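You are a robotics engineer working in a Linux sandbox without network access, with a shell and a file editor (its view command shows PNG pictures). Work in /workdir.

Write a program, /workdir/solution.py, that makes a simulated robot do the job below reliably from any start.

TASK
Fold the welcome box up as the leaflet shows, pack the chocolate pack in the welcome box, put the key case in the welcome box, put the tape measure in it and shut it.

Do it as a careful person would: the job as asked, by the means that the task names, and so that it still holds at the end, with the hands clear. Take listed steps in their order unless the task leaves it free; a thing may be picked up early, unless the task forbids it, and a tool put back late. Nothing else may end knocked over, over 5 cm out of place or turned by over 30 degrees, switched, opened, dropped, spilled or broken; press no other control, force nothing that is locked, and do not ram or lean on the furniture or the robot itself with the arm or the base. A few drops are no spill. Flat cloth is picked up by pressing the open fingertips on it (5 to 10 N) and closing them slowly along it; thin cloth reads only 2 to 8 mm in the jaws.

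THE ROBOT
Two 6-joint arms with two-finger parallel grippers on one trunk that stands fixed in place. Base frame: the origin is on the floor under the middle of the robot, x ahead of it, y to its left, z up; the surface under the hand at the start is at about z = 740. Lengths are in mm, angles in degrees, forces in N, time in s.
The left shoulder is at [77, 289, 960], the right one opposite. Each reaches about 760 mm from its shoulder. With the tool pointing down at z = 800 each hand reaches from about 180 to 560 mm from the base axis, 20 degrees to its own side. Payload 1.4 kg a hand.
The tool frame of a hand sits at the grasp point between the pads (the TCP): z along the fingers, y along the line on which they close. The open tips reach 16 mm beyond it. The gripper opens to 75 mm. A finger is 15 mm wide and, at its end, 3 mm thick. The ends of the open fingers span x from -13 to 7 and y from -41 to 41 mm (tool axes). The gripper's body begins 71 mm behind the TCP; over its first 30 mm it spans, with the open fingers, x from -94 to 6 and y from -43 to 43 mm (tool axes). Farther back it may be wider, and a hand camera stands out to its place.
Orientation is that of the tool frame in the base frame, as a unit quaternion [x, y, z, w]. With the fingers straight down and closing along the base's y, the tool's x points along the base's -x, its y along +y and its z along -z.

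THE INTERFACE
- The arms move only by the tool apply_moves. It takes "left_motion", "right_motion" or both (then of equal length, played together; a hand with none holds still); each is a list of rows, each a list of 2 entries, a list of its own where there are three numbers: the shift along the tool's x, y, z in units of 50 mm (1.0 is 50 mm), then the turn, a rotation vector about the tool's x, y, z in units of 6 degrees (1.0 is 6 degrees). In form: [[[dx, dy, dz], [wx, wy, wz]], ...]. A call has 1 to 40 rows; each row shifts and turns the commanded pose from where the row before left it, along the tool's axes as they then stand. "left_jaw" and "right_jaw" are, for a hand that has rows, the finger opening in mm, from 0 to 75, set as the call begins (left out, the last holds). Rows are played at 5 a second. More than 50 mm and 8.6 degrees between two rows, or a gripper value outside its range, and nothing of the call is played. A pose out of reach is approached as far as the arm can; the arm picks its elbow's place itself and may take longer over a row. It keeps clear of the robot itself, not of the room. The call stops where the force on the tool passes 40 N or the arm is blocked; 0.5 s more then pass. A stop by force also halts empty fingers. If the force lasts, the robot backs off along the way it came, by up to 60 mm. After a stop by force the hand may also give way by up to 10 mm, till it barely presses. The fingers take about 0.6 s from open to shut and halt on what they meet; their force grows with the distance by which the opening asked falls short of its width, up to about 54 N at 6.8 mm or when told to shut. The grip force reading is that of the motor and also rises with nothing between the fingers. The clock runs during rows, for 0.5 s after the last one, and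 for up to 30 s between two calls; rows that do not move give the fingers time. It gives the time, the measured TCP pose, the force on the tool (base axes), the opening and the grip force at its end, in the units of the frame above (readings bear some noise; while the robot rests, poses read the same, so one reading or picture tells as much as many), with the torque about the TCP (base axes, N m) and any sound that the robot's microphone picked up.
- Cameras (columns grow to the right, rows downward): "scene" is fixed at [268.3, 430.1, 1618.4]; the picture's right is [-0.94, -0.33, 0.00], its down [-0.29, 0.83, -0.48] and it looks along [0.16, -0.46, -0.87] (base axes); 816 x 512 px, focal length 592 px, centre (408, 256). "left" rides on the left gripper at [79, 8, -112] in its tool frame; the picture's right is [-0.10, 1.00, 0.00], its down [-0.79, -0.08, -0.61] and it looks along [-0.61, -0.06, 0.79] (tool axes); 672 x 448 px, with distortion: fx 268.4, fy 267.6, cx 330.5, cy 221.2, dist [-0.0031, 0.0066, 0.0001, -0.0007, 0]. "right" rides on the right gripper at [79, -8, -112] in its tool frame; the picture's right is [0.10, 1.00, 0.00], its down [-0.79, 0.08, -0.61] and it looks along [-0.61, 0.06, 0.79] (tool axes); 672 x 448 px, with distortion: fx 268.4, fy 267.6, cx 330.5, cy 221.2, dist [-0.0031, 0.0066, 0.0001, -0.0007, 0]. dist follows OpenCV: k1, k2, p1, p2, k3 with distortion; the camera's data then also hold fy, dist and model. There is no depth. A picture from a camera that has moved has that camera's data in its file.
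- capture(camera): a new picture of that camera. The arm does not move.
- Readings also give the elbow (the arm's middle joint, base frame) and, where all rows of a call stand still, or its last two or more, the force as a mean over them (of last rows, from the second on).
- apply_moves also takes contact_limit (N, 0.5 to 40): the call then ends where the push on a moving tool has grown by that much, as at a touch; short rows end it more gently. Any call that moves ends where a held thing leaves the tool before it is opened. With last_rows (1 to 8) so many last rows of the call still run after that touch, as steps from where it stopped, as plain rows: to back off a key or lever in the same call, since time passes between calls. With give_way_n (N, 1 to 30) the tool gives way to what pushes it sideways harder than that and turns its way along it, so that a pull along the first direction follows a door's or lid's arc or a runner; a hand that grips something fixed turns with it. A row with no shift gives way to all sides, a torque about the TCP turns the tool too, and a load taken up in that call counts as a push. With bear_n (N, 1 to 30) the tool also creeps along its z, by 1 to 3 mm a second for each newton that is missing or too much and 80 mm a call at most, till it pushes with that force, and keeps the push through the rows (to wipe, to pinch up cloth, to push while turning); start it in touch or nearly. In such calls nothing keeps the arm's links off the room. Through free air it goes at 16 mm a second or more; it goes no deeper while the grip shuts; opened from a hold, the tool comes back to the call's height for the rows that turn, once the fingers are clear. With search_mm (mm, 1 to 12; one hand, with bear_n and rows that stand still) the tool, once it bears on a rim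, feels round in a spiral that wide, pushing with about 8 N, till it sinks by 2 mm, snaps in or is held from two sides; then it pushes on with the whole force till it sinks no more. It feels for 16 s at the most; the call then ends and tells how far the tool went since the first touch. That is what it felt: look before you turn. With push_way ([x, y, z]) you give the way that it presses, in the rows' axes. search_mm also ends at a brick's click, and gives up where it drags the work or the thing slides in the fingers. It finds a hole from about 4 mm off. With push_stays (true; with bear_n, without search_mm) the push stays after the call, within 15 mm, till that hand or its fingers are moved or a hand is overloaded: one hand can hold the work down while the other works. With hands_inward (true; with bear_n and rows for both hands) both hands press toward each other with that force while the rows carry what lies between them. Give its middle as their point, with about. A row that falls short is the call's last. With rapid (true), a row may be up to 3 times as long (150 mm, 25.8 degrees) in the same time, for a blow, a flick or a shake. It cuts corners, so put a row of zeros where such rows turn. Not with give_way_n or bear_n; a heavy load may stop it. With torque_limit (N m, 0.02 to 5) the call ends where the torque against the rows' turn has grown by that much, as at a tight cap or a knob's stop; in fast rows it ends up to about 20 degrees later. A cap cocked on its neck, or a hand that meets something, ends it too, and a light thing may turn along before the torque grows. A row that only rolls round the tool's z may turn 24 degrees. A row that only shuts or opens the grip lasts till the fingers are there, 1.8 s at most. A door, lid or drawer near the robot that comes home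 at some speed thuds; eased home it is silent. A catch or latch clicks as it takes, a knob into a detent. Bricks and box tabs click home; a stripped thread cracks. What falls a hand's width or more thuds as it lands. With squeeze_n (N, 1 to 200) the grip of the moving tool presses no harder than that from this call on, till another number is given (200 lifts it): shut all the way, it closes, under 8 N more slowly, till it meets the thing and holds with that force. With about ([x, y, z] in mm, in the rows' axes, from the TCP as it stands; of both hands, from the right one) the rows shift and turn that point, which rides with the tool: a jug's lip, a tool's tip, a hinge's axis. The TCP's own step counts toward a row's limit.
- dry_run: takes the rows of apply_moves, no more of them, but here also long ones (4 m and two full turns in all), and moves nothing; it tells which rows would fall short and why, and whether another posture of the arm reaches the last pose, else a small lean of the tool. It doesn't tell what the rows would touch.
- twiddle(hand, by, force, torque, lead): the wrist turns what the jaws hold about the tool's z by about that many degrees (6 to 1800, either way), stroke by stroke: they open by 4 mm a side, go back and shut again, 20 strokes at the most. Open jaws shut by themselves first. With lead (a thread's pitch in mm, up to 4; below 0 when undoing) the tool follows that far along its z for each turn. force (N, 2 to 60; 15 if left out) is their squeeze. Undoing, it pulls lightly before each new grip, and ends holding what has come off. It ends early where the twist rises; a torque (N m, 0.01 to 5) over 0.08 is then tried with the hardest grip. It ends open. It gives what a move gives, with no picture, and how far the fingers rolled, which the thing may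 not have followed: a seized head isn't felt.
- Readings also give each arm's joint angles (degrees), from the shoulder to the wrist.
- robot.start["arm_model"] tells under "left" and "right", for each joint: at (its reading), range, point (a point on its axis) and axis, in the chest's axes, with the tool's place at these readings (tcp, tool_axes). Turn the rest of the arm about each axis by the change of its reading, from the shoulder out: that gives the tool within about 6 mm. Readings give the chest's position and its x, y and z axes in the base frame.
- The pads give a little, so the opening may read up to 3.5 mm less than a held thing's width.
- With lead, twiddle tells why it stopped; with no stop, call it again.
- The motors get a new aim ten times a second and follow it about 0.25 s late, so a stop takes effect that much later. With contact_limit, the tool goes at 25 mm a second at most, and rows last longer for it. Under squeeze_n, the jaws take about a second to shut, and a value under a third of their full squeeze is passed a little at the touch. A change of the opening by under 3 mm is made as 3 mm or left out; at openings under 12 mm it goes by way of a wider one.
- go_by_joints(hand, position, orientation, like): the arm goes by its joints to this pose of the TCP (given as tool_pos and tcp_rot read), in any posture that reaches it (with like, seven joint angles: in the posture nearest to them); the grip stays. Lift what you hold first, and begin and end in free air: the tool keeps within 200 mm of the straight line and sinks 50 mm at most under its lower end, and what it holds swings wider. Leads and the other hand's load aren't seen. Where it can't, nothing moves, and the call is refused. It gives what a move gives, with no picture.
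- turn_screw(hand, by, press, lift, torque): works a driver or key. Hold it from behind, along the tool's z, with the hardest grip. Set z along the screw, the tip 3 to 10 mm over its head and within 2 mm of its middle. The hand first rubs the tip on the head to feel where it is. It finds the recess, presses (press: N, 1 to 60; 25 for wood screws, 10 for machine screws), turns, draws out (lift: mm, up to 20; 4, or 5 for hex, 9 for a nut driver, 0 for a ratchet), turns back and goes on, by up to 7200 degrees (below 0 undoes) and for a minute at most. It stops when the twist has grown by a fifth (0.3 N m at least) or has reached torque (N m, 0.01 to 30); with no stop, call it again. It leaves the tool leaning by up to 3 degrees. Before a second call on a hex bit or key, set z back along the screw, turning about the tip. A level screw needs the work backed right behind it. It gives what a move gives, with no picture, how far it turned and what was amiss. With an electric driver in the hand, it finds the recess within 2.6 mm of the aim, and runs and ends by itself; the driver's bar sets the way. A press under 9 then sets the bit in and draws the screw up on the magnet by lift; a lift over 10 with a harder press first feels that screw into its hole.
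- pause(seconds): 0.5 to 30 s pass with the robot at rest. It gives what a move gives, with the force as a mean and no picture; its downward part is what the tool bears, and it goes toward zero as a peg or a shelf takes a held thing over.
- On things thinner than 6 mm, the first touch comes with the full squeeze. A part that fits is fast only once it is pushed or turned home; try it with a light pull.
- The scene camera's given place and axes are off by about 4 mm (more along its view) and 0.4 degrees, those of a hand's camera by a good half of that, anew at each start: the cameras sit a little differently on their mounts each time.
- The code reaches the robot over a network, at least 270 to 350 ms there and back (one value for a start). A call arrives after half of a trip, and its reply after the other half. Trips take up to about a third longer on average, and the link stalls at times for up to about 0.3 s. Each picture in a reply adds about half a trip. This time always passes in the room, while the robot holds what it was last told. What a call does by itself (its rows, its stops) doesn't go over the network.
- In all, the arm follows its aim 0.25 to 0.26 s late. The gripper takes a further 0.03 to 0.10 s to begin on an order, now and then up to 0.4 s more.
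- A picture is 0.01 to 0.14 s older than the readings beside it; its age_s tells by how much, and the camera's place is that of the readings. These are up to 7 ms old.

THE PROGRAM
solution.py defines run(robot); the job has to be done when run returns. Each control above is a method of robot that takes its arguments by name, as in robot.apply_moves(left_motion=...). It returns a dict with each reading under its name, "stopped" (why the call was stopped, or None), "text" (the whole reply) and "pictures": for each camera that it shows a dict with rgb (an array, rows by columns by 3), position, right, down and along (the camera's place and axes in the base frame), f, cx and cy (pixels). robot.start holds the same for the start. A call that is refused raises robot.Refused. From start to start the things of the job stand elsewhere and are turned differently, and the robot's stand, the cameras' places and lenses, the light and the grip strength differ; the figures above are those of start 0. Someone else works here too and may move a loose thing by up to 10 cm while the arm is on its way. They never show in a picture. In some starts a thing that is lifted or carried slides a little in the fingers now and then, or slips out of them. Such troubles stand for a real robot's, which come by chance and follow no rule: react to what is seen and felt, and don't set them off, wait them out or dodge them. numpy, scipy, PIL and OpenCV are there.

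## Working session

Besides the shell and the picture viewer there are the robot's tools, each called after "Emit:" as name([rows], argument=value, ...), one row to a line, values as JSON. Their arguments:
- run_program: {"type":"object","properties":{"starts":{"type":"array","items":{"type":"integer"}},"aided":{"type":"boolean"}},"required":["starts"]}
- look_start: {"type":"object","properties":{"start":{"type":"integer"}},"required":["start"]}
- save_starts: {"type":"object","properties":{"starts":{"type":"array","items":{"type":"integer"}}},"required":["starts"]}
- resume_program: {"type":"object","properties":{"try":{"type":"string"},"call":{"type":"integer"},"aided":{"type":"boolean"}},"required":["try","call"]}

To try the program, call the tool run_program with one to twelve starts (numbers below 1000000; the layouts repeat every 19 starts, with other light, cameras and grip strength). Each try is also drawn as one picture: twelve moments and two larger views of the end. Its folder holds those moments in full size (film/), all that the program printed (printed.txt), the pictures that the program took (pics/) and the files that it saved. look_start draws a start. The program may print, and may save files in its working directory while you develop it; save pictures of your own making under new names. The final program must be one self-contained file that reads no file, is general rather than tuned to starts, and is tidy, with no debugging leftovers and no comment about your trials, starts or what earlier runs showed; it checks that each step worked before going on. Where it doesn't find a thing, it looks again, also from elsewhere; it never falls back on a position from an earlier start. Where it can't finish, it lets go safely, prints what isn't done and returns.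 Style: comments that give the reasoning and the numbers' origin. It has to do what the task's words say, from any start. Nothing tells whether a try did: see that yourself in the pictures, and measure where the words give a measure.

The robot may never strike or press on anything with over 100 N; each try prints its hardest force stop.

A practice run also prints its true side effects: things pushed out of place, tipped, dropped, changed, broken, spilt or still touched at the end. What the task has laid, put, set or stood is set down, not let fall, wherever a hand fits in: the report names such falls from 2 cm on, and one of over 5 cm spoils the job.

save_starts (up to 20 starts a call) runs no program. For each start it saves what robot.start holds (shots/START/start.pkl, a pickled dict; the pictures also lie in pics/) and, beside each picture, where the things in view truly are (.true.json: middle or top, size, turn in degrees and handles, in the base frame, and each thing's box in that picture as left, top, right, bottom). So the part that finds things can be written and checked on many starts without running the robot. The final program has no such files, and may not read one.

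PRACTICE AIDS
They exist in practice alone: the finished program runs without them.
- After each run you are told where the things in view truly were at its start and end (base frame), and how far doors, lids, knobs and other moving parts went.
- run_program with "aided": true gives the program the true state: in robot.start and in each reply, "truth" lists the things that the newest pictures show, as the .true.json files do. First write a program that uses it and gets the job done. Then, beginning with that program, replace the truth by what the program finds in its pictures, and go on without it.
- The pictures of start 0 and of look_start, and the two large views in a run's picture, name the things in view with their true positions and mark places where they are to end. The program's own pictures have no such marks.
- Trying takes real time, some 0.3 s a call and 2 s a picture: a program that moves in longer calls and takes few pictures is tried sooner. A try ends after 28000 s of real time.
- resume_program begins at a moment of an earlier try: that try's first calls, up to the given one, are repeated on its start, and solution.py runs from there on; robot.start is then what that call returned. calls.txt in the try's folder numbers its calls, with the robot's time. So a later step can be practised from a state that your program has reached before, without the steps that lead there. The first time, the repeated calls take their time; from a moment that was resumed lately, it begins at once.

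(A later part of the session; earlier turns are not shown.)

```bash
cd /workdir && cat dev/p/99_run.py dev/stub.py dev/build.sh dev/lg.sh dev/dbg.py dev/ed.py
```

```text
# ---------------------------------------------------------------- the job

WALL_UP, EAR_IN, WING_IN = 76, 76, 84     # least angles at which the next fold still clears these panels


def achieve(rig, what, done, step, first=None, look=inspect, tries=4):
    """Repeat a step until a look shows it done. `first` is what has to be seen to before each try."""
    for _ in range(tries):
        if done():
            return
        try:
            if first:
                first()
            log('>>', what)  # dev
            mark(rig, what)  # dev
            step()
            look(rig)
        except Snag as snag:
            print(f"{what}: {snag}; looking again")
            log('SNAG', snag)  # dev
            recover(rig, look)
    if not done():
        raise GiveUp(what)


def recover(rig, look):
    rig.belief.box_moved(15, 8)
    for _ in range(3):
        try:
            back_off(rig)
            return look(rig)
        except Snag as snag:
            print(f"backing off: {snag}")
            log('SNAG AGAIN', snag)  # dev
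    raise GiveUp("getting the hands clear")


def stands_at(rig, goal, shift, angle):
    miss = abs(place_of(rig.belief.box()) - goal)
    return miss[:2].max() < shift and miss[2] < angle


def clear_way(rig, room, margin=4):
    """Move aside whatever lies nearer than `margin` to where the card and the fingers are going."""
    for _ in range(len(ITEMS) + 2):
        name = next(iter(room.in_the_way(margin)), None)
        if name is None:
            return
        achieve(rig, f"moving the {name} aside", lambda: name not in room.in_the_way(margin), lambda: set_aside(rig, name, room),
                look=lambda rig: find_items(rig, name))
        if rig.angles["back"] > 20:
            inspect(rig)


def straighten(rig, room, shift=15, angle=5):
    """Bring the box to where both arms reach all its parts."""
    achieve(rig, "setting the box straight", lambda: stands_at(rig, room.home, shift, angle), lambda: shift_box(rig, room.home),
            lambda: clear_way(rig, room), tries=6)


def raise_walls(rig, room):
    """Steps 1 and 2 of the leaflet. The hands work on these walls from the sides, so the blank is turned for them."""
    if rig.angles['left back ear'] > 50: return  # dev
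    if rig.angles['back'] < 20:  # dev
        achieve(rig, "turning the blank", lambda: stands_at(rig, room.turned, 25, 8), lambda: swing_blank(rig, room.turned),
                lambda: clear_way(rig, room, 16))
    for wall, fold in (("back", fold_back), ("front", fold_front)):
        achieve(rig, f"folding the {wall} wall up", lambda: rig.angles[wall] >= WALL_UP, lambda: fold(rig), lambda: clear_way(rig, room))


def turn_in_ears(rig, room, hand, least=EAR_IN):
    """Step 3 of the leaflet."""
    achieve(rig, f"folding the {hand} ears in", lambda: min(rig.angles[f"{hand} {wall} ear"] for wall in ("front", "back")) >= least,
            lambda: fold_ears(rig, hand), lambda: straighten(rig, room, 18, 6))


def close_side(rig, room, hand):
    """Steps 4 and 5 of the leaflet."""
    def prepare():
        flat = rig.angles[hand + " outer"] < 20
        if flat:
            turn_in_ears(rig, room, hand, EAR_IN - 8)
        if not any(map(rig.locked, HANDS)):
            # The wing that is pinched stays a little bent, so it had better be the far one, unless this flap is in the way.
            achieve(rig, "setting the walls upright", lambda: min(rig.angles["front"], rig.angles["back"]) >= 81,
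                    lambda: square_walls(rig, OTHER[hand] if flat else hand), lambda: straighten(rig, room, 22, 8))
        straighten(rig, room, 18, 7)
        clear_way(rig, room)

    achieve(rig, f"rolling the {hand} side wall", lambda: rig.locked(hand), lambda: fold_side(rig, hand), prepare)


def fold_box(rig, room):
    raise_walls(rig, room)
    for hand in HANDS:
        if not rig.locked('left'):  # dev
            turn_in_ears(rig, room, hand)
    for hand in HANDS:
        close_side(rig, room, hand)
        # With one side locked the back wall stands firm, and the lid can be bent out of the hands' way.
        if not rig.packed:  # dev
            achieve(rig, "bending the lid back", lambda: rig.angles["lid"] < -10, lambda: open_lid(rig), lambda: straighten(rig, room, 22, 8))


def make_room(rig, room, name):
    """Slide the box away from a thing that has fallen against it. Straightening the box then moves that thing aside."""
    if name in rig.items:
        u, v, _ = carry(inv(rig.belief.box()), item_corners(name, rig.items[name])).T
        if abs(v).min() < 125 and u.min() < 70 and u.max() > -70:
            shift_box(rig, place_of(rig.belief.box()) - [0, np.sign(v.mean()) * 85, 0])
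            inspect(rig)
            find_items(rig, name)
    straighten(rig, room, 25, 10)


def pack_box(rig, room):
    for name in ITEMS:
        achieve(rig, f"packing the {name}", lambda: name in rig.packed, lambda: pack(rig, name, room),
                lambda: make_room(rig, room, name), lambda rig: check_packed(rig, name, room), tries=6)


def close_box(rig, room):
    """Steps 6 and 7 of the leaflet."""
    angles = rig.angles

    def wings():
        return min(angles[hand + " wing"] for hand in HANDS)

    def ready():
        straighten(rig, room)

    def fold_flaps():
        if angles["lid"] > 65:      # only the tuck flap, when it is inside, keeps the lid so far down
            return
        achieve(rig, "lifting the lid again", lambda: angles["lid"] < 14, lambda: lift_lid(rig))
        achieve(rig, "folding the wings in", lambda: wings() >= 35, lambda: swing_wings(rig), ready)
        achieve(rig, "squaring the wings", lambda: wings() >= WING_IN, lambda: clamp_wings(rig), ready)
        achieve(rig, "folding the tuck flap", lambda: angles["tuck"] >= TUCK_REST - 8, lambda: crease_tuck(rig), ready)
        ready()

    # The pictures read a shut lid up to 4 degrees too low.
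    achieve(rig, "shutting the lid", lambda: angles["lid"] >= 85.5, lambda: shut_lid(rig), fold_flaps, lambda rig: inspect(rig, LOW))


def job(rig):
    if not hasattr(rig, 'room'):  # dev
        survey(rig)
        rig.room = Workspace(rig)
        gauge(rig)  # dev
        find_items(rig, *ITEMS)
    room = rig.room
    fold_box(rig, room)
    pack_box(rig, room)
    close_box(rig, room)


def left_undone(rig):
    undone = [] if all(map(rig.locked, HANDS)) else ["the box is not folded up"]
    undone += [f"the {name} is not packed" for name in ITEMS if name not in rig.packed]
    return undone + ["the lid is not shut"]


def run(robot):
    rig = Rig(robot)
    try:
        job(rig)
        print("The box is folded, packed and shut.")
    except (GiveUp, Snag, robot.Refused) as trouble:
        print(f"Gave up ({trouble}): {'; '.join(left_undone(rig))}.")
        try:
            back_off(rig)
        except (Snag, robot.Refused) as trouble:
            print(f"The hands could not be drawn back ({trouble}).")

_NAMES = {'front wall': 'front', 'back wall': 'back', 'lid': 'lid', 'tuck flap': 'tuck'}
for _s in HANDS:
    for _a, _b in (('front ear', 'front ear'), ('back ear', 'back ear'), ('outer wall', 'outer'), ('wall top', 'top'), ('inner wall', 'inner'), ('lid wing', 'wing')): _NAMES[_s + ' ' + _a] = _s + ' ' + _b
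def known(rig, name): return rig.robot.known.get(name)
def true_place(rig):
    b = known(rig, 'welcome box'); return np.array([*b['centre'][:2], (b['yaw'] + 90 + 180) % 360 - 180])
def gauge(rig):
    if rig.robot.known: rig.gauge = rig.belief.box() @ inv(box_at(true_place(rig))); log('gauge', place_of(rig.belief.box()) - true_place(rig))
def dump(rig, kind, views, **more):
    d = dict(kind=kind, n=rig.robot.n, gauge=getattr(rig, 'gauge', None), known=dict(rig.robot.known), fresh=dict(rig.robot.fresh), angles=dict(rig.angles), place=place_of(rig.belief.box()),
             seen=dict(rig.seen), clicks=dict(rig.clicks), cov=rig.belief.cov[-3:, -3:].copy(), camera=dict(rig.camera), widths={h: rig.width(h) for h in HANDS}, tools={h: rig.where(h) for h in HANDS}, packed=list(rig.packed),
             pictures=[(v.picture.name, {**{k: x for k, x in v.picture.raw.items() if k != 'rgb'}, 'png': cv2.imencode('.png', v.picture.raw['rgb'])[1]}, v.camera) for v in views], **more)
    pickle.dump(d, open('d%03d_%s.pkl' % (rig.robot.n, kind), 'wb'))
_init = Picture.__init__
def _keep(self, name, data):
    _init(self, name, data); self.raw = data
Picture.__init__ = _keep
def inspected(rig, fit, views):
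    dump(rig, 'box', views); a = fit.angles(fit.state); s = '#%d seen %dv q%.2f%s' % (rig.robot.n, len(views), fit.share, '' if fit.sound else '?')
    if rig.robot.known:
        p = fit.state[:3] - place_of(rig.gauge @ box_at(true_place(rig))); p[2] = (p[2] + 90) % 180 - 90
        e = {_ABB[k]: a[v] - known(rig, 'welcome box ' + k)['now'] for k, v in _NAMES.items() if rig.robot.fresh.get('welcome box ' + k, -99) >= rig.robot.n - 2 * len(views) - 1}
        log(s, 'err', vec(p, 1), ' '.join('%s%+d' % (k, round(x)) for k, x in e.items() if abs(x) > 3), '|', truth(rig))
    else: log(s, vec(fit.state[:3]), ' '.join('%s=%d' % (_ABB[k], round(a[v])) for k, v in _NAMES.items() if abs(a[v]) > 2))
def noted(rig, view, name, place, fit, least):
    t = known(rig, name); e = ''
    if place is None or fit < 0.45: return
    if t and hasattr(rig, 'gauge'):
        e = place - place_of(rig.gauge @ box_at([*t['centre'][:2], t['yaw']])); m = 90 if name[0] == 't' else 180; e[2] = (e[2] + m / 2) % m - m / 2
    if least != 0.75 or len(e) and fit >= least and abs(e).max() > 8: log('   #%d %s %s fit %.2f at %s err %s' % (rig.robot.n, view.picture.name, name, fit, vec(place), vec(e)))
def inside_truth(rig, name):
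    t = known(rig, name)
    return '' if not t else 'true %s yaw %d tilt %s' % (vec(carry(inv(box_at(true_place(rig))), t['centre'])), t['yaw'] - true_place(rig)[2], t.get('tilt'))
def mark(rig, what):
    checkpoint(rig, '%03d' % rig.robot.n)
def run(robot):
    rig = restore(robot) if 'CKPT' in globals() else Rig(Counting(robot))
    try: job(rig)
    except (GiveUp, Snag) as e: log('GAVE UP', repr(e)); print('gave up', e)
    except Exception: log(traceback.format_exc()); raise
    log('end', truth(rig), 't', rig.reply['time_s'])
def peek(rig, kind): dump(rig, kind, [rig.view('right'), rig.view('left'), rig.view('scene')])
#!/bin/bash
# build.sh experiment.py [checkpoint.pkl ...]
cd /workdir
cat dev/p/*.py dev/dbg.py $1 > solution.py; shift
if [ -n "$1" ]; then echo "CKPT = []" >> solution.py; for c in "$@"; do echo "CKPT.append('$(base64 -w0 $c)')" >> solution.py; done; fi
python3 -m py_compile solution.py
#!/bin/bash
# lg.sh run-prefix [pattern] : short log
cd /workdir; for d in runs/$1*; do echo "== $d"; grep -v "^sight\|camera shift" $d/log.txt | grep "${2:-.}" | sed -E 's/ (L|R)(fe|be)=(8[3-9]|9[0-9])//g; s/ t0$//; s/ Lo=90 Lt=(89|9[01]) Li=(8[89]|9[01])/ L#/; s/ Ro=90 Rt=(89|9[01]) Ri=(8[89]|9[01])/ R#/; s/,74[12] / /; s/; the commanded pose is now the measured one//; s/ \(the readings are from after the stop\)//; s/STOPPED stopped in/STOP/' | cut -c1-${3:-160}; done


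import pickle, base64, time, traceback
np.set_printoptions(precision=1, suppress=True, linewidth=200)
_LOG = open('log.txt', 'w')
def log(*a):
    print(*a, file=_LOG); _LOG.flush()
class Counting:
    def __init__(s, robot, n=0):
        s._r, s.n, s.start, s.Refused, s.truth, s.calls = robot, n, robot.start, robot.Refused, robot.start.get('truth'), []
        s.known = {t['name']: t for t in s.truth or []}; s.fresh = dict.fromkeys(s.known, n)
    def __getattr__(s, name):
        f = getattr(s._r, name)
        def call(**kw):
            s.n += 1
            r = f(**kw)
            s.truth = r.get('truth') or s.truth
            for t in r.get('truth') or []: s.known[t['name']] = t; s.fresh[t['name']] = s.n
            if r.get('stopped'): log('   #%d STOPPED' % s.n, r['stopped'], r['left_force'], r['right_force'])
            ex = [l for l in r['text'].split('\n') if not l.startswith(('time_s', 'left_', 'right_', 'left joints', 'right joints', 'chest', 'taken', 'truth', 'stopped', 'stops so far'))]
            if ex and name != 'capture': log('   #%d' % s.n, ex)
            return r
        return call
_ABB = {'front wall': 'F', 'back wall': 'B', 'lid': 'lid', 'tuck flap': 'tuck'}
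for _s in ('left', 'right'):
    for _a, _b in (('front ear', 'fe'), ('back ear', 'be'), ('outer wall', 'o'), ('wall top', 't'), ('inner wall', 'i'), ('lid wing', 'w')): _ABB[_s + ' ' + _a] = _s[0].upper() + _b
def truth(rig):
    tr = rig.robot.truth or []
    d = {_ABB[t['name'][12:]]: round(t['now']) for t in tr if 'now' in t}
    b = [t for t in tr if t['name'] == 'welcome box']
    return ' '.join('%s=%d' % (k, d[k]) for k in _ABB.values() if k in d and d[k] != 0) + (' box %d,%d,%d y%d t%d' % (*b[0]['centre'], b[0]['yaw'] + 90, b[0].get('tilt', 0)) if b else '')
def vec(v, n=0): return '(' + ','.join('%.*f' % (n, x) for x in v).replace('-0,', '0,') + ')'
def state(rig, label='', hands=HANDS):
    B = inv(rig.belief.box()); s = ''
    for h in hands:
        w = carry(B @ rig.where(h), TIP); g = carry(B @ rig.goal[h], TIP)
        s += ' %s %s d%s F%s' % (h[0].upper(), vec(w), vec(w - g), vec(B[:3, :3] @ rig.load(h), 1))
    if rig.holder: s += ' H%s' % vec(rig.force(rig.holder))
    log('#%d %s%s | %s' % (rig.robot.n, label, s, truth(rig)))
def snap(rig, label, *cams):
    for c in cams or ('scene',):
        r = rig.robot.capture(camera=c)['pictures'][c]
        cv2.imwrite('s%03d_%s_%s.png' % (rig.robot.n, label, c[0]), r['rgb'][..., ::-1])
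    state(rig, label)
def checkpoint(rig, name, extra=None):
    d = {k: v for k, v in rig.__dict__.items() if k not in ('robot', 'reply', 'arms', 'belief', 'room')}
    if hasattr(rig, 'room'): d['_room'] = {k: v for k, v in rig.room.__dict__.items() if k != 'rig'}
    d['reply'] = {k: v for k, v in rig.reply.items() if k not in ('pictures', 'truth')}
    pickle.dump(dict(d=d, arms={h: a.__dict__ for h, a in rig.arms.items()}, belief=rig.belief.__dict__, n=rig.robot.n, extra=extra, known=rig.robot.known), open('ck_%s.pkl' % name, 'wb'))
def restore(robot):
    c = min((pickle.loads(base64.b64decode(k)) for k in CKPT), key=lambda c: abs(c['d']['reply']['time_s'] - robot.start['time_s']) + abs(np.array(c['d']['reply']['left_tool_pos']) - robot.start['left_tool_pos']).sum()); rig = Rig.__new__(Rig); rig.__dict__.update(c['d'])
    rig.robot = Counting(robot, c['n']); rig.arms = {}
    rig.robot.known = {**c.get('known', {}), **rig.robot.known}; rig.robot.fresh = {**dict.fromkeys(rig.robot.known, 0), **rig.robot.fresh}
    for h, a in c['arms'].items():
        rig.arms[h] = Arm.__new__(Arm); rig.arms[h].__dict__.update(a)
    rig.belief = Belief(); rig.belief.__dict__.update(c['belief']); rig.extra = c['extra']
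    if not isinstance(rig.clicks, dict):
        rig.clicks = rig.__dict__.pop('locked'); rig.rolling = 'left'; rig.__dict__.setdefault('seen', dict(rig.angles))
        x, _, yaw = rig.begun; ahead = max(400.0, x - 45)
        rig._room = dict(nearest=max(300.0, x - 70), turned=np.array([ahead, 0, 90 if yaw > 0 else -90]), home=np.array([ahead + 5, 0, 0]))
    if hasattr(rig, '_room'): rig.room = Workspace.__new__(Workspace); rig.room.__dict__.update(rig._room, rig=rig)
    rig.__dict__.setdefault('bearing', dict.fromkeys(HANDS, TIP)); rig.room.__dict__.setdefault('failed', {n: [] for n in ITEMS})
    rig.__dict__.setdefault('askew', {}); rig.room.__dict__.setdefault('put_right', dict.fromkeys(ITEMS, 0))
    for a in rig.arms.values(): a.limits[2, 0] = 36
    if not hasattr(rig, 'push'): rig.push = {h: np.zeros(3) for h in HANDS}
    return rig
def true_angles(rig):
    return {t['name'][12:].replace(' wall', '').replace(' flap', '').replace('wall top', 'top').replace('lid wing', 'wing'): t['now'] for t in rig.robot.truth if 'now' in t}
def true_box(rig):
    b = [t for t in rig.robot.truth if t['name'] == 'welcome box'][0]
    return pose([*b['centre'][:2], TABLE], turn([0, 0, b['yaw'] + 90]))
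def sub(f, a, b, n=1):
    f = f if '/' in f else '/workdir/dev/p/' + f
    s=open(f).read(); assert s.count(a)>=1, (f,a); open(f,'w').write(s.replace(a,b) if n==0 else s.replace(a,b,n))
def between(f, a, b, new):
    f = f if '/' in f else '/workdir/dev/p/' + f
    s=open(f).read(); i=s.index(a); j=s.index(b,i) if b else len(s); open(f,'w').write(s[:i]+new+s[j:])
```

```bash
cd /workdir && cat dev/tucksim.py dev/tuckopt3.py
```

```text
import numpy as np, itertools, sys, math
L, T, H0, D = 113.7, 63.0, 69.85, 59.3
s, c = lambda a: np.sin(np.radians(a)), lambda a: np.cos(np.radians(a))
def crease(l): return np.array([D - L*s(l), H0 + L*c(l)])
def along(a): return np.array([-s(a), c(a)])
def normal(a): return np.array([c(a), s(a)])
def on_tuck(l, t, r, off=1.35): return crease(l) + r*along(l+t) + off*normal(l+t)
def cross(a, b): return a[0]*b[1] - a[1]*b[0]
def dot(a, b): return a[0]*b[0] + a[1]*b[1]
def run(path, l0, t0, eu, ez, mu_c, ratio=1.0, creep=1.0, K=4.0, mu=0.44, W=2.6, rate=2500):
    """Overdamped dynamics, vectorised over the cases."""
    l0, t0, eu, ez, mu_c, ratio, K = (np.array(a, float) for a in np.broadcast_arrays(l0, t0, eu, ez, mu_c, ratio, K))
    l, t = l0.copy(), t0.copy(); z = 0*l; d = np.array([z, z]); b = z.copy(); push = np.array([z, z]); err = np.array([eu, ez]); soft = np.array([[4.], [3.]])
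    stick = z.copy(); stick2 = z.copy(); rl = None; trace = {}; last = None; off = z > 1
    for (front, opening, tilt, ff, secs, name) in path:
        ff = ff(push, d) if callable(ff) else ff.reshape(2, -1) + z
        if last is None: last = (front, opening, tilt)
        n = int(secs*rate) + 1
        for a in np.minimum(np.arange(1, n+1) / n * (1.25 if name else 1), 1):
            fr, op, ti, p = (last[0] + a*(front - last[0])).reshape(2, -1) + err, last[1] + a*(opening - last[1]), last[2] + a*(tilt - last[2]), push + a*(ff - push)
            f = fr + d - np.array([b, z]); j = normal(ti + z); up = along(ti + z); rear = f + op*j; C = crease(l); al, no = along(l+t), normal(l+t)
            r, nn = dot(f - C, al), dot(f - C, no) - 1.35
            end = C + T*al + 1.35*no; e = dot(end - f, j); h = dot(end - f, up)
            off = np.where(off, h > 0, (r > T) & (nn < 0))
            N = np.where(off | (r > T), 0, 2*np.maximum(-nn, 0)); r2 = dot(rear - C, along(l)); n2 = dot(rear - C, normal(l)) - 1.35
            N2 = np.where(r2 < 0, 2*np.maximum(-n2, 0), 0); Np = np.where(off, 2*np.maximum(-e, 0), 0)
            if rl is None: rl = (r, r2, h)
            stick = np.where(off, np.clip(stick - 1.0*(h - rl[2]), -Np, Np), np.clip(stick + 1.0*(r - rl[0]), -mu_c*N, mu_c*N)); stick2 = np.clip(stick2 + 1.0*(r2 - rl[1]), -mu_c*N2, mu_c*N2); rl = (r, r2, h)
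            F1 = np.where(off, Np*j + stick*up, -N*no + stick*al); P1 = np.where(off, end, f); F2 = -N2*normal(l) + stick2*along(l)
            hinge = np.array([[D], [H0]])
            Mt = cross(P1 - C, F1) - K*ratio*(t - t0); Ml = cross(P1 - hinge, F1) + cross(rear - hinge, F2) - K*(l - l0)
            t = t + Mt*0.0018; l = l + Ml*0.0005; F = F1 + F2
            d = d + 0.1*(p - F - d/soft)
            b = b + 0.2*np.sign(F[0])*np.maximum(abs(F[0]) - mu*(W - F[1]), 0)
            dt = secs / n
            l0 = l0 + np.maximum(0.595*l - l0, 0)*dt/4*creep; t0 = t0 + np.maximum(0.595*t - t0, 0)*dt/4*creep
        last, push = (front, opening, tilt), ff
        if name: trace[name] = np.array([l, t, np.where(off, 63 + h, r), b, F[0], F[1], N2])
    return trace
def firmer(least):
    def f(push, d): p = push - d/np.array([[4], [3]]); return np.array([np.clip(p[0], 0, 2.5), np.clip(p[1], -10, -least)])
    return f
def make(lid, tuck, R=40., last=90, gain=1.1, op0=60, tilt0=12, tilt1=0, add=4, squeeze=((104, 50), (117, 42)), R2=(40, 40), secs=0.4):
    tucks, tilts = np.linspace(tuck, last, 6), np.linspace(tilt0, tilt1, 6)
    lids = np.minimum(lid + gain*(tucks - tuck)*(1 + L*c(tucks)/R), 50)
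    path = [(on_tuck(lid, tuck, R, 20), op0, tilt0, np.zeros(2), 0, '')]
    path += [(on_tuck(a, t, R), op0, ti, -4*(t - tuck)/R*normal(a+t), secs, 'in' * int(t == last)) for a, t, ti in zip(lids, tucks, tilts)]
    taken = lids[-1] + add
    for (t, op), r in zip(squeeze, R2): path.append((on_tuck(taken, t, r), op, taken + t/2 - 88, firmer(3.5), 1.4, str(t)))
    for a in np.linspace(taken, 56, 3)[1:]: path.append((on_tuck(a, t, r), op, a + t/2 - 88, firmer(3), 1.4, 'end' if a == 56 else 'mid'))
    return path
if __name__ == '__main__':
    cases = np.array([(m, cr, eu, ez) for m in (0.0, 0.15) for cr in (0, 0.5) for eu, ez in ((0,0),(-3,0),(3,0),(0,3),(0,-3))], float)
    tr = run(make(0, 55), 0, 55, cases[:, 2], cases[:, 3], cases[:, 0], creep=cases[:, 1])
    for i, k in enumerate(cases): print(k, ' | '.join('%s l%3.0f t%3.0f r%3.0f b%2.0f' % (n, *tr[n][:4, i]) for n in ('in', '104', '117', 'end')))
import sys; sys.path.insert(0, '/workdir/dev')
from tucksim import *
L0, T0 = float(sys.argv[2]), float(sys.argv[3])
TS = np.r_[np.linspace(T0, 96, 5), 108, 119, 119, 119]
def make2(P, l0, t0):
    # P: lids at TS[1:7] (first four relative to l0), r entry, r squeeze, r2, opening on entry, tilt first, tilt last of entry
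    z = 0*P[0]; lids = [l0, *(P[:4] + l0), P[4], P[5], (P[5] + 56)/2, z + 56]; r1 = [P[6]]*5 + [(P[6] + P[7])/2] + [P[7]]*3; path = []
    for i, (l, t, r) in enumerate(zip(lids, TS, r1)):
        f = on_tuck(l, t + z, r); N1 = 4*(t - T0)/r; ff = -N1*normal(l + t)
        if i < 5: op, ti = np.minimum(P[9], 74), np.maximum(P[10] + (P[11] - P[10])*i/4, -12)
        else:
            d = crease(l) - P[8]*along(l) + 1.35*normal(l) - f; op, ti = np.hypot(*d), np.degrees(np.arctan2(d[1], d[0]))
            ff = ff - np.maximum(0, (4*(l - L0 - 10) - N1*(r + L*c(t)))/(L - P[8]))*normal(l)
        if i == 0: path.append((f + 20*normal(l + t), op, ti, np.zeros(2), 0, ''))
        path.append((f, op, ti, firmer(3) if i > 6 else ff, 0.4 if i < 5 else 1.3, ['', '', 'a', '', 'in', 'b', 'sq', 'mid', 'end'][i]))
    return path
rs = np.random.RandomState(0)
def draw(): return np.array([(m, cr, eu, ez, l0, t0, k, ra) for m, cr in ((0, 0.2), (0, 0.8), (0.2, 0.6)) for (eu, ez) in ((-4,0),(4,0),(0,4),(0,-4),(-3,-3),(3,3),(3,-3),(-3,3)) for l0, t0, k, ra in [(L0 + rs.uniform(-4, 4), T0 + rs.uniform(-3, 3), rs.uniform(3.5, 5), rs.uniform(0.8, 1.05))]], float)
def evaluate(Ps, cases, rate=1500, mu=0.44):
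    n = len(cases); P = np.repeat(np.array(Ps, float), n, 0).T; k = np.tile(cases, (len(Ps), 1)).T
    tr = run(make2(P, k[4], k[5]), k[4], k[5], k[2], k[3], k[0], ratio=k[7], creep=k[1], K=k[6], rate=rate, mu=mu)
    l, t, r, b = tr['end'][:4]
    cost = np.clip(114 - t, 0, 30) + np.clip(t - 126, 0, 30) + 0.2*np.minimum(abs(b), 20) + 0.5*np.clip(abs(l - 56) - 5, 0, 30) + 1.5*np.clip(r - 60, 0, 10)
    return cost.reshape(-1, n), tr
if __name__ == '__main__':
    mu = float(sys.argv[1]); mean = np.array([12, 20, 25, 26, 28, 32, 48, 46, 42, 62, 5, -3.]); mean[:4] *= (96 - T0)/31; sd = np.array([3, 3, 3, 3, 4, 4, 3, 3, 6, 5, 6, 5.])
    for g in range(16):
        Ps = mean + sd*rs.randn(48, len(mean)); Ps[0] = mean
        cost, tr = evaluate(Ps, draw(), mu=mu); sc = cost.mean(1); best = np.argsort(sc)[:10]
        if g % 3 == 0: print(g, round(sc[0], 1), round(sc[best[0]], 1), flush=True)
        mean, sd = Ps[best].mean(0), 0.7*sd + 0.3*Ps[best].std(0)
    cases = draw(); cost, tr = evaluate([mean], cases, 3000, mu)
    for i, k in enumerate(cases[::2]): print(np.round(k[:4], 1), ' | '.join('l%3.0f t%3.0f r%3.0f b%2.0f' % tuple(tr[n][:4, 2*i]) for n in ('a', 'in', 'sq', 'end')))
    print(cost.mean(), cost.max(), np.round(mean))
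    for f, op, ti, ff, *_ in make2(mean[:, None], np.array([L0]), T0)[:8]: print(np.round(f.ravel()), np.round(op), np.round(ti), np.round(ff.ravel(), 1))
```

```bash
cd /workdir && nproc && for c in "-20 55" "-20 60" "-25 60" "-14 61"; do (timeout 550 python3 dev/tuckopt3.py 0.44 $c > "/tmp/opt_${c// /_}.txt" 2>&1 &) ; done; sleep 240; tail -n 9 /tmp/opt_-*.txt
```

```text
2
==> /tmp/opt_-14_61.txt <==
2.4248958913511314 22.560790382292986 [12. 19. 28. 32. 26. 25. 51. 50. 53. 56. 10.  1.]
[ 64. 231.] [56.] [10.] [0. 0.]
[ 50. 216.] [56.] [10.] [-0. -0.]
[ 16. 204.] [56.] [8.] [-0.3 -0.6]
[ -1. 190.] [56.] [5.] [-0.2 -1.4]
[-18. 172.] [56.] [3.] [ 0.4 -2. ]
[-24. 158.] [56.] [1.] [ 1.1 -2.5]
[-27. 139.] [63.] [-12.] [ 1.7 -3.1]
[-20. 133.] [55.] [-8.] [ 1.7 -3.7]

==> /tmp/opt_-20_55.txt <==
5.148436159455254 41.80281006600458 [13. 22. 36. 42. 28. 22. 50. 49. 54. 56.  6. -0.]
[ 87. 230.] [56.] [6.] [0. 0.]
[ 71. 219.] [56.] [6.] [-0. -0.]
[ 30. 210.] [56.] [4.] [-0.4 -0.7]
[  7. 196.] [56.] [3.] [-0.4 -1.6]
[-22. 170.] [56.] [1.] [ 0.5 -2.4]
[-28. 153.] [56.] [-0.] [ 1.5 -2.9]
[-30. 136.] [63.] [-11.] [ 1.7 -3.7]
[-16. 138.] [55.] [-12.] [ 1.6 -4.3]

==> /tmp/opt_-20_60.txt <==
2.539014628467139 21.38122075530096 [17. 21. 30. 33. 30. 24. 48. 51. 52. 52.  8.  0.]
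[ 84. 227.] [52.] [8.] [0. 0.]
[ 68. 214.] [52.] [8.] [-0. -0.]
[ 23. 204.] [52.] [6.] [-0.3 -0.7]
[ 10. 194.] [52.] [4.] [-0.3 -1.5]
[ -8. 178.] [52.] [2.] [ 0.3 -2.2]
[-11. 167.] [52.] [0.] [ 1.  -2.8]
[-31. 133.] [62.] [-8.] [ 1.4 -3.5]
[-19. 134.] [55.] [-8.] [ 1.4 -3.9]

==> /tmp/opt_-25_60.txt <==
2.1781458387862735 15.431396312570545 [16. 21. 27. 32. 24. 21. 49. 51. 50. 50.  9. -1.]
[ 97. 226.] [50.] [9.] [0. 0.]
[ 80. 214.] [50.] [9.] [-0. -0.]
[ 36. 208.] [50.] [6.] [-0.4 -0.6]
[ 21. 198.] [50.] [4.] [-0.4 -1.4]
[  6. 186.] [50.] [1.] [-0.  -2.2]
[ -4. 172.] [50.] [-1.] [ 0.7 -2.8]
[-25. 141.] [61.] [-11.] [ 1.2 -3.5]
[-16. 137.] [54.] [-8.] [ 1.2 -3.9]
```

```bash
cd /workdir && for c in "-20 56" "0 55"; do (timeout 550 python3 dev/tuckopt3.py 2.0 $c > "/tmp/optb_${c// /_}.txt" 2>&1 &) ; done; sleep 100; tail -n 21 /tmp/optb_*.txt
```

```text
==> /tmp/optb_-20_56.txt <==
[ 0.   0.2 -4.   0. ] l  4 t 74 r 52 b 0 | l 18 t 95 r 56 b 0 | l 36 t114 r 55 b 0 | l 57 t111 r 54 b 0
[0.  0.2 0.  4. ] l  7 t 69 r 48 b 0 | l 18 t 96 r 56 b 0 | l 32 t119 r 57 b 0 | l 54 t116 r 56 b 0
[ 0.   0.2 -3.  -3. ] l  2 t 74 r 47 b 0 | l 14 t 98 r 58 b 0 | l 36 t116 r 56 b 0 | l 58 t112 r 54 b 0
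[ 0.   0.2  3.  -3. ] l  5 t 76 r 44 b 0 | l 14 t104 r 59 b 0 | l 30 t126 r 67 b 0 | l 53 t122 r 65 b 0
[ 0.   0.8 -4.   0. ] l  8 t 73 r 51 b 0 | l 22 t 94 r 54 b 0 | l 38 t113 r 54 b 0 | l 58 t112 r 53 b 0
[0.  0.8 0.  4. ] l  4 t 66 r 46 b 0 | l 25 t 79 r 34 b 0 | l 35 t112 r 53 b 0 | l 55 t113 r 54 b 0
[ 0.   0.8 -3.  -3. ] l  8 t 71 r 44 b 0 | l 22 t 93 r 51 b 0 | l 40 t113 r 53 b 0 | l 60 t110 r 52 b 0
[ 0.   0.8  3.  -3. ] l  5 t 72 r 41 b 0 | l 14 t101 r 58 b 0 | l 34 t122 r 59 b 0 | l 57 t119 r 58 b 0
[ 0.2  0.6 -4.   0. ] l  7 t 73 r 52 b 0 | l 23 t 93 r 52 b 0 | l 39 t113 r 53 b 0 | l 59 t112 r 53 b 0
[0.2 0.6 0.  4. ] l  4 t 74 r 56 b 0 | l 18 t 94 r 56 b 0 | l 34 t114 r 55 b 0 | l 55 t114 r 55 b 0
[ 0.2  0.6 -3.  -3. ] l  5 t 71 r 46 b 0 | l 21 t 90 r 47 b 0 | l 41 t109 r 51 b 0 | l 61 t108 r 51 b 0
[ 0.2  0.6  3.  -3. ] l  6 t 73 r 44 b 0 | l 23 t 95 r 45 b 0 | l 37 t118 r 56 b 0 | l 58 t117 r 56 b 0
1.2842562172205076 7.8440249513051015 [14. 22. 34. 38. 29. 36. 52. 55. 34. 61. -3. -4.]
[ 85. 231.] [61.] [-3.] [0. 0.]
[ 69. 219.] [61.] [-3.] [-0. -0.]
[ 27. 210.] [61.] [-3.] [-0.4 -0.7]
[  6. 196.] [61.] [-4.] [-0.3 -1.5]
[-19. 172.] [61.] [-4.] [ 0.4 -2.3]
[-24. 158.] [61.] [-4.] [ 1.3 -2.8]
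[-33. 132.] [56.] [9.] [ 1.9 -3.2]
[-32. 113.] [51.] [26.] [ 2.3 -3.3]

==> /tmp/optb_0_55.txt <==
[ 0.   0.2 -4.   0. ] l 24 t 73 r 53 b 0 | l 42 t 94 r 53 b 0 | l 33 t113 r 54 b 0 | l 58 t110 r 53 b 0
[0.  0.2 0.  4. ] l 28 t 68 r 46 b 0 | l 42 t 98 r 54 b 0 | l 29 t119 r 57 b 0 | l 55 t117 r 56 b 0
[ 0.   0.2 -3.  -3. ] l 23 t 73 r 49 b 0 | l 38 t 96 r 56 b 0 | l 33 t116 r 56 b 0 | l 59 t111 r 54 b 0
[ 0.   0.2  3.  -3. ] l 26 t 76 r 44 b 0 | l 39 t105 r 57 b 0 | l 28 t126 r 62 b 0 | l 57 t120 r 58 b 0
[ 0.   0.8 -4.   0. ] l 27 t 73 r 53 b 0 | l 46 t 93 r 50 b 0 | l 34 t114 r 54 b 0 | l 59 t111 r 53 b 0
[0.  0.8 0.  4. ] l 25 t 66 r 45 b 0 | l 44 t 86 r 43 b 0 | l 31 t112 r 54 b 0 | l 56 t112 r 54 b 0
[ 0.   0.8 -3.  -3. ] l 28 t 71 r 46 b 0 | l 45 t 93 r 51 b 0 | l 36 t114 r 54 b 0 | l 62 t109 r 52 b 0
[ 0.   0.8  3.  -3. ] l 25 t 73 r 42 b 0 | l 38 t102 r 57 b 0 | l 30 t122 r 59 b 0 | l 58 t119 r 58 b 0
[ 0.2  0.6 -4.   0. ] l 27 t 73 r 53 b 0 | l 45 t 93 r 51 b 0 | l 35 t113 r 52 b 0 | l 60 t111 r 53 b 0
[0.2 0.6 0.  4. ] l 24 t 74 r 55 b 0 | l 41 t 95 r 54 b 0 | l 31 t114 r 55 b 0 | l 56 t113 r 55 b 0
[ 0.2  0.6 -3.  -3. ] l 25 t 70 r 48 b 0 | l 44 t 89 r 48 b 0 | l 38 t109 r 49 b 0 | l 62 t106 r 51 b 0
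[ 0.2  0.6  3.  -3. ] l 27 t 73 r 45 b 0 | l 47 t 95 r 46 b 0 | l 35 t118 r 52 b 0 | l 59 t117 r 56 b 0
1.3267720714903641 8.227829330632503 [15. 22. 32. 42. 40. 32. 51. 55. 33. 67.  8.  7.]
[ 30. 230.] [67.] [8.] [0. 0.]
[ 18. 214.] [67.] [8.] [-0. -0.]
[-21. 189.] [67.] [8.] [-0.1 -0.8]
[-35. 169.] [67.] [7.] [ 0.2 -1.6]
[-47. 143.] [67.] [7.] [ 1.1 -2.1]
[-52. 116.] [67.] [7.] [ 2.4 -2.1]
[-43. 112.] [55.] [22.] [ 2.9 -2.5]
[-29. 118.] [51.] [24.] [ 3.1 -2.8]
```

```bash
cd /workdir && cat dev/ck.py; grep -n "SET_TIME =" -r dev/p; dev/lg.sh 080_start7 "" 150 | sed -n '/squaring the wings/,$p' | head -50
```

```text
# usage: from ck import *; rig = load('runs/080_start7/ck_500.pkl')
import os, pickle, base64
_here = os.getcwd(); os.chdir('/tmp')
import glob
exec(''.join(open(f).read() for f in sorted(glob.glob('/workdir/dev/p/*.py')) + ['/workdir/dev/dbg.py', '/workdir/dev/stub.py']), globals())
os.chdir(_here)
def load(f):
    global CKPT
    raw = open(f, 'rb').read(); CKPT = [base64.b64encode(raw)]
    class R: start = pickle.loads(raw)['d']['reply']; Refused = Exception
    return restore(R())
dev/p/80_walls.py:7:SET_TIME = 12.0
>> squaring the wings
#456 in L (39,74,137) d(-1,-7,4) F(0.1,-0.7,0.6) R (39,-75,134) d(-1,6,1) F(-0.3,0.2,1.1) | lid=-3 L# Lw=112 R# Rw=109 box 424,2 y-1
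#457 120 L (39,71,133) d(0,1,0) F(0.2,-1.7,-0.5) R (38,-71,130) d(-2,-1,-3) F(0.5,1.9,-1.0) | L# Lw=120 R# Rw=117 box 424,2 y-1
#458 134 L (42,60,134) d(1,-1,1) F(0.2,-1.6,-0.1) R (41,-62,131) d(-1,-2,-2) F(0.6,2.0,-0.4) | lid=1 tuck=-1 Lt=90 Li=89 Lw=135 R# Rw=131 box 424,1 y-
#459 146 L (46,55,134) d(1,0,1) F(0.2,-1.7,-0.3) R (45,-57,131) d(0,-2,-2) F(0.2,2.1,-0.2) | lid=1 tuck=-1 Lt=90 Li=89 Lw=148 R# Rw=144 box 424,1 y-1
#460 156 L (49,52,136) d(2,2,3) F(0.5,-3.0,-1.4) R (47,-53,133) d(0,-3,-1) F(0.1,2.8,-0.5) | lid=1 tuck=-1 Lt=90 Li=89 Lw=158 R# Rw=157 box 422,1 y-2
#461 clamped L (40,53,134) d(1,2,3) F(0.6,-3.3,-1.9) R (40,-52,131) d(1,-2,0) F(0.9,3.6,-1.8) | lid=8 tuck=-1 Lt=90 Li=89 Lw=159 R# Rw=158 box 422,1 y
#467 seen 2v q0.96 err (-1.0,0.1,0.1)  | tuck=1 L# Lw=95 R# Rw=95 box 423,1 y0
>> folding the tuck flap
#470 pinch 2.2 2.6 L (51,62,214) d(-1,2,-2) F(-0.1,-0.0,0.6) R (-60,-51,48) d(0,1,-4) F(-0.5,-1.6,2.3) | F=90 B=91 lid=2 Lw=95 R# Rw=95 box 422,1 y0
#471 creased L (72,62,185) d(-2,2,3) F(3.8,-1.9,-1.1) R (-58,-51,48) d(1,1,-4) F(-0.7,-1.5,1.9) | F=90 lid=-13 tuck=93 Lt=90 Lw=95 R# Rw=95 box 424,1 
#478 seen 2v q0.96 err (-0.1,-1.1,-0.0) tuck-8 | tuck=54 L# Lw=95 R# Rw=95 box 424,1 y0
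>> shutting the lid
#480 in L (-10,13,128) d(13,-2,6) F(1.4,1.1,-1.1) | F=90 B=91 lid=43 tuck=90 L# Lw=95 Rw=95 box 437,-1 y0
#481 104 L (-22,15,118) d(3,0,3) F(1.2,0.1,-3.3) | F=90 B=91 lid=52 tuck=91 L# Lw=95 Rw=95 box 436,0 y0
#482 117 L (-25,18,110) d(-4,2,-3) F(2.6,-0.9,-5.4) | F=90 B=91 lid=60 tuck=93 L# Lw=95 Rw=95 box 436,1 y0
#483 lid 56 L (-28,18,103) d(-4,3,-4) F(2.3,0.2,-3.6) | F=90 B=91 lid=64 tuck=91 L# Lw=95 Rw=95 box 437,1 y0
#484 lid 60 L (-34,28,85) d(-7,13,-15) F(3.4,-2.1,-5.4) | F=90 B=91 lid=76 tuck=71 L# Lw=95 Rw=95 box 441,6 y-2
#485 lid 65 L (-35,27,80) d(-6,11,-13) F(3.7,-2.5,-3.8) | F=90 B=91 lid=78 tuck=71 L# Lw=95 Rw=95 box 442,6 y-2
#486 open L (-37,23,83) d(-3,8,-8) F(0.1,-1.0,-1.8) | F=90 B=91 lid=77 tuck=59 L# Lw=95 Rw=95 box 443,6 y-2
#487 open L (-42,20,92) d(2,4,-3) F(-0.3,-0.6,-2.0) | F=90 B=91 lid=74 tuck=56 L# Lw=95 Rt=90 Rw=95 box 443,5 y-2
flap [    0.  5197.  3381. -1874.] [12.  0. -3.]
SNAG the tuck flap stayed outside
#499 seen 4v q0.90? err (1.2,0.2,0.3) Lw+8 Rw+3 | lid=45 tuck=56 Lo=90 Lt=90 Lw=95 R# Rw=95 box 442,6 y-2
>> shutting the lid
#502 in L (-16,18,116) d(9,3,-1) F(1.1,0.3,-0.6) | F=90 B=91 lid=66 tuck=61 L# Lw=95 Rw=95 box 449,6 y-3
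#503 104 L (-34,23,99) d(-8,7,-13) F(1.6,-0.4,-1.4) | F=90 B=91 lid=72 tuck=60 L# Lw=95 Rw=95 box 453,6 y-4
#504 117 L (-37,24,93) d(-14,8,-17) F(1.9,-0.3,-1.4) | F=90 B=91 lid=76 tuck=60 L# Lw=95 Rw=95 box 454,6 y-4
#505 lid 57 L (-37,23,90) d(-12,7,-15) F(1.6,-0.0,-0.7) | F=90 B=91 lid=78 tuck=60 L# Lw=95 Rw=95 box 455,5 y-4
#506 lid 61 L (-37,24,86) d(-9,9,-13) F(3.5,-1.9,-3.8) | F=90 B=91 lid=80 tuck=61 L# Lw=95 Rw=95 box 456,5 y-4
#507 lid 65 L (-31,25,83) d(-2,9,-10) F(2.0,-0.9,-2.0) | F=90 B=91 lid=82 tuck=61 L# Lw=95 Rw=95 box 463,5 y-6
#508 open L (-38,21,82) d(-4,5,-9) F(-0.4,0.0,-0.5) | F=90 B=91 lid=78 tuck=56 L# Lw=95 Rw=95 box 463,5 y-6
#509 open L (-45,20,91) d(0,5,-4) F(-0.7,0.2,-0.9) | F=90 B=91 lid=76 tuck=56 L# Lw=95 Rw=95 box 463,5 y-6
flap [    0.  4459.  2085. -2229.] [12. -9. -6.]
SNAG the tuck flap stayed outside
#521 seen 4v q0.90 err (1.5,-0.6,0.5) Lw+10 | lid=49 tuck=56 Lo=90 Lt=90 Lw=95 R# Rw=95 box 463,5 y-6
>> shutting the lid
#524 in L (-16,18,117) d(9,3,-1) F(1.1,0.1,-1.1) | F=90 B=91 lid=65 tuck=63 L# Lw=95 Rw=95 box 473,3 y-8
#525 104 L (-34,23,99) d(-8,7,-12) F(0.9,0.2,-0.3) | F=90 B=91 lid=72 tuck=62 L# Lw=95 Rw=95 box 474,3 y-8
#526 117 L (-36,25,94) d(-14,9,-15) F(2.0,-1.0,-3.1) | F=90 B=91 lid=76 tuck=62 L# Lw=95 Rw=95 box 474,3 y-8
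#527 lid 57 L (-28,25,96) d(-3,9,-8) F(3.5,-2.3,-4.5) | F=90 B=91 lid=76 tuck=62 L# Lw=95 Rw=95 box 484,1 y-10
#528 lid 61 L (-30,24,91) d(-2,9,-8) F(2.1,-1.1,-2.4) | F=90 B=91 lid=79 tuck=62 L# Lw=95 Rw=95 box 484,1 y-10
#529 lid 65 L (-31,25,85) d(-2,9,-9) F(2.6,-1.4,-2.5) | F=90 B=91 lid=82 tuck=62 L# Lw=95 Rw=95 box 484,1 y-10
#530 open L (-39,19,84) d(-5,4,-8) F(-0.4,0.3,-0.7) | F=90 B=91 lid=77 tuck=56 L# Lw=95 Rw=95 box 484,1 y-10
#531 open L (-45,19,91) d(0,4,-5) F(-0.5,-0.0,-1.5) | F=90 B=91 lid=76 tuck=56 L# Lw=95 Rw=95 box 484,1 y-10
flap [    0.  3258.  3290. -2319.] [12. -6. -9.]
SNAG the tuck flap stayed outside
#543 seen 4v q0.86 err (1.0,0.1,0.7) Lw+13 Rw+3 | lid=49 tuck=56 Lt=90 Lw=95 R# Rw=95 box 484,1 y-10
>> shutting the lid
#546 in L (-16,17,118) d(8,2,1) F(1.5,0.3,-0.8) | F=90 B=91 lid=68 tuck=56 L# Lw=95 Rw=95 box 486,1 y-10
```

```bash
cd /workdir && cat dev/p/45_fingers.py; sed -n 1,60p dev/p/80_walls.py; grep -n "class Workspace" -A28 dev/p/85_items.py
```

```text
def fit_fingers(picture):
    """How far a hand's camera sits from its nominal mount, from the outline of its open fingers; None if unclear."""
    mount = CAMERA_MOUNT[picture.name]
    ends = np.array([np.array([a, b]) * [1, side, 1] for a, b in FINGER_OUTLINE for side in (1, -1)])
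    shares = np.linspace(0.15, 0.85, 8)[:, None, None]
    points = (ends[:, 0] + shares * (ends[:, 1] - ends[:, 0])).reshape(-1, 3)
    ahead = (ends[:, 0] + (shares + 0.05) * (ends[:, 1] - ends[:, 0])).reshape(-1, 3)

    def pixels(shift, places=points):
        return picture.pixels(carry(inv(pose(shift) @ mount), places))

    tangent = pixels(np.zeros(3), ahead) - pixels(np.zeros(3))
    across = tangent[:, ::-1] * [1, -1] / np.linalg.norm(tangent, axis=1, keepdims=True)
    offsets = np.arange(-32, 32.1, 0.25)
    colours = picture.sample(picture.rgb, pixels(np.zeros(3))[:, None] + offsets[None, :, None] * across[:, None])
    sharp = np.linalg.norm(np.gradient(colours, axis=1), axis=2)
    sharp /= sharp.max(1, keepdims=True) + 2
    # Search the mount's tolerance for the shift that lays the most outline on sharp edges: coarse, then fine.
    shift, rows = np.zeros(3), np.arange(len(points))
    for step in (1.0, 0.25, 0.06):
        grid = np.stack(np.meshgrid(*[np.arange(-7, 8) * step] * 3), -1).reshape(-1, 3)
        base = ((pixels(shift) - pixels(np.zeros(3))) * across).sum(1)
        J = np.stack([((pixels(shift + e) - pixels(shift)) * across).sum(1) for e in np.eye(3)])
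        index = np.clip(np.round((base + grid @ J + 32) * 4).astype(int), 0, len(offsets) - 1)
        score = ndimage.gaussian_filter1d(sharp, 4 * step + 1, axis=1)[rows, index].mean(1)
        shift = shift + grid[score.argmax()]
    return shift if score.max() > 0.45 else None


# ---------------------------------------------------------------- the walls

# Folded card keeps about 0.58 of the greatest angle at which it was held, once it has been held for three times its
# creep time of 4 s. So a wall that is to stand upright has to be bent almost flat and kept there.
SET_TIME = 12.0


def crosswise(rig):
    """The planes across the back and the front crease while the box stands turned, each worked by the hand on its side."""
    behind = "left" if place_of(rig.belief.box())[2] > 0 else "right"
    return Across(rig, behind, (1, 0)), Across(rig, OTHER[behind], (-1, 0), -24)


def overbend(rig, plane, stations, moment, pitch):
    """Push the front or back wall over with shut fingertips, let it take its set and ease it back."""
    hand = plane.hand
    poses, pushes = plane.arc(HALF_DEPTH, stations, moment, pitch)
    rig.move({hand: poses}, 100, push={hand: pushes})
    state(rig, 'over')  # dev
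    # From 135 degrees on the ears' roots wedge against the side flaps; another 4 N take the wall to about 145.
    rig.move({}, push={hand: pushes[-1] + 4 * unit(pushes[-1])})
    state(rig, 'firmer')  # dev
    rig.wait(SET_TIME)
    state(rig, 'held')  # dev
    poses, pushes = plane.arc(HALF_DEPTH, [stations[-1], (120, 55, 42), (66, 55, 30)], 0, pitch)
    rig.move({hand: poses}, 120, push={hand: pushes})


def fold_back(rig):
    """Fold the back wall up: first by the lid's far end, then right over with the fingertips."""
    back, front = crosswise(rig)
    far, near = back.hand, front.hand
    holder = Across(rig, near, (-1, 0))
    rig.travel({near: holder.at(14, 60, 45)}, jaws={near: 0})
    rig.move({near: holder.at(14, 12, 45)})
    rig.hold_down(near, holder.at(14, 1, 45, outer=3), 20)
    if rig.angles["back"] < 38:
        radius, angle = take_flap(rig, back, HALF_DEPTH, WALL + LID + TUCK, "tuck", 8, 29)
        rig.angles["back"] = 48
        swing_flap(rig, back, HALF_DEPTH, radius, [angle, 35, 60, 88, 96], 340)
        state(rig, 'swung')  # dev
        rig.wait(7)
        swing_flap(rig, back, HALF_DEPTH, radius, [96, 88, 60, 56])
        rig.move({}, jaws={far: 30}, wait=2)
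        rig.move({far: back.polar(HALF_DEPTH, radius + 55, 54, 54, 12)})
    begin = max(30, rig.angles["back"] - 20)
    rig.travel({far: [back.at(315, 150, 42, 10), back.at(270, 55, 28, 10)]}, jaws={far: 0})
    rig.move({far: back.arc(HALF_DEPTH, [(begin - 1, 55, 28), (begin, 55, 28)], 0, 10)[0]}, 140)
    state(rig, 'behind')  # dev
    rig.angles.update(back=85, lid=-3)
    stations = [(55, 55, 28), (80, 55, 32), (100, 55, 42), (135, 55, 52), (158, 53, 58)]
    overbend(rig, back, [(begin, 55, 28)] + [s for s in stations if s[0] > begin], 340, 10)
    rig.let_up()
    rig.move({far: [back.at(170, 70, 34, 10), back.at(240, 130, 50, 10)], near: [holder.at(30, 25, 45), holder.at(120, 120, 55)]}, 160)
    rig.belief.box_moved(5, 3)


def fold_front(rig):
206:class Workspace:
207-    """Where the box is folded, and a map of the table that tells how far each place is from all that is yet to be swept."""
208-
209-    CELL, CORNER = 4.0, np.array([0.0, -800.0])
210-
211-    def __init__(self, rig):
212-        self.rig, self.failed = rig, {name: [] for name in ITEMS}      # the grips that did not get a thing up
213-        self.put_right = dict.fromkeys(ITEMS, 0)                        # how often each has been taken again in the box
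214-        x, _, yaw = place_of(rig.belief.box())
215-        # The arms fold best about 400 mm ahead; a blank that lies farther out is a sign of a table that begins farther out.
216-        ahead, self.nearest = max(400.0, x - 45), max(300.0, x - 70)
217-        self.turned, self.home = np.array([ahead, 0, 90 if yaw > 0 else -90]), np.array([ahead + 5, 0, 0])
218-
219-    def swept(self):
220-        """Outlines of what the card and the fingers that lift its flaps will still cover of the table."""
221-        def drawn(place, lines):
222-            return [carry(box_at(place), [[*p[:2], 0] for p in line])[:, :2] for line in lines]
223-
224-        rig, here = self.rig, place_of(self.rig.belief.box())
225-        outlines = [drawn(place, [[(-70, -115), (70, -115), (70, 115), (-70, 115)]])[0] for place in (here, self.home)]
226-        if rig.angles["front"] < 40:
227-            outlines += drawn(self.turned, [[(300, -45), (365, -45), (365, 45), (300, 45)]])
228-            for place in swing_places(here, self.turned):
229-                outlines += drawn(place, [line for *_, line in PANELS.values()])
230-            here = self.turned
231-        for hand in HANDS:
232-            if rig.angles[hand + " outer"] < 35:
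233-                outlines += drawn(self.home, [[(u, v * SIDE[hand]) for u, v in ((-45, 0), (45, 0), (45, 305), (-45, 305))]])
234-                for place in np.linspace(here, self.home, 10):
```

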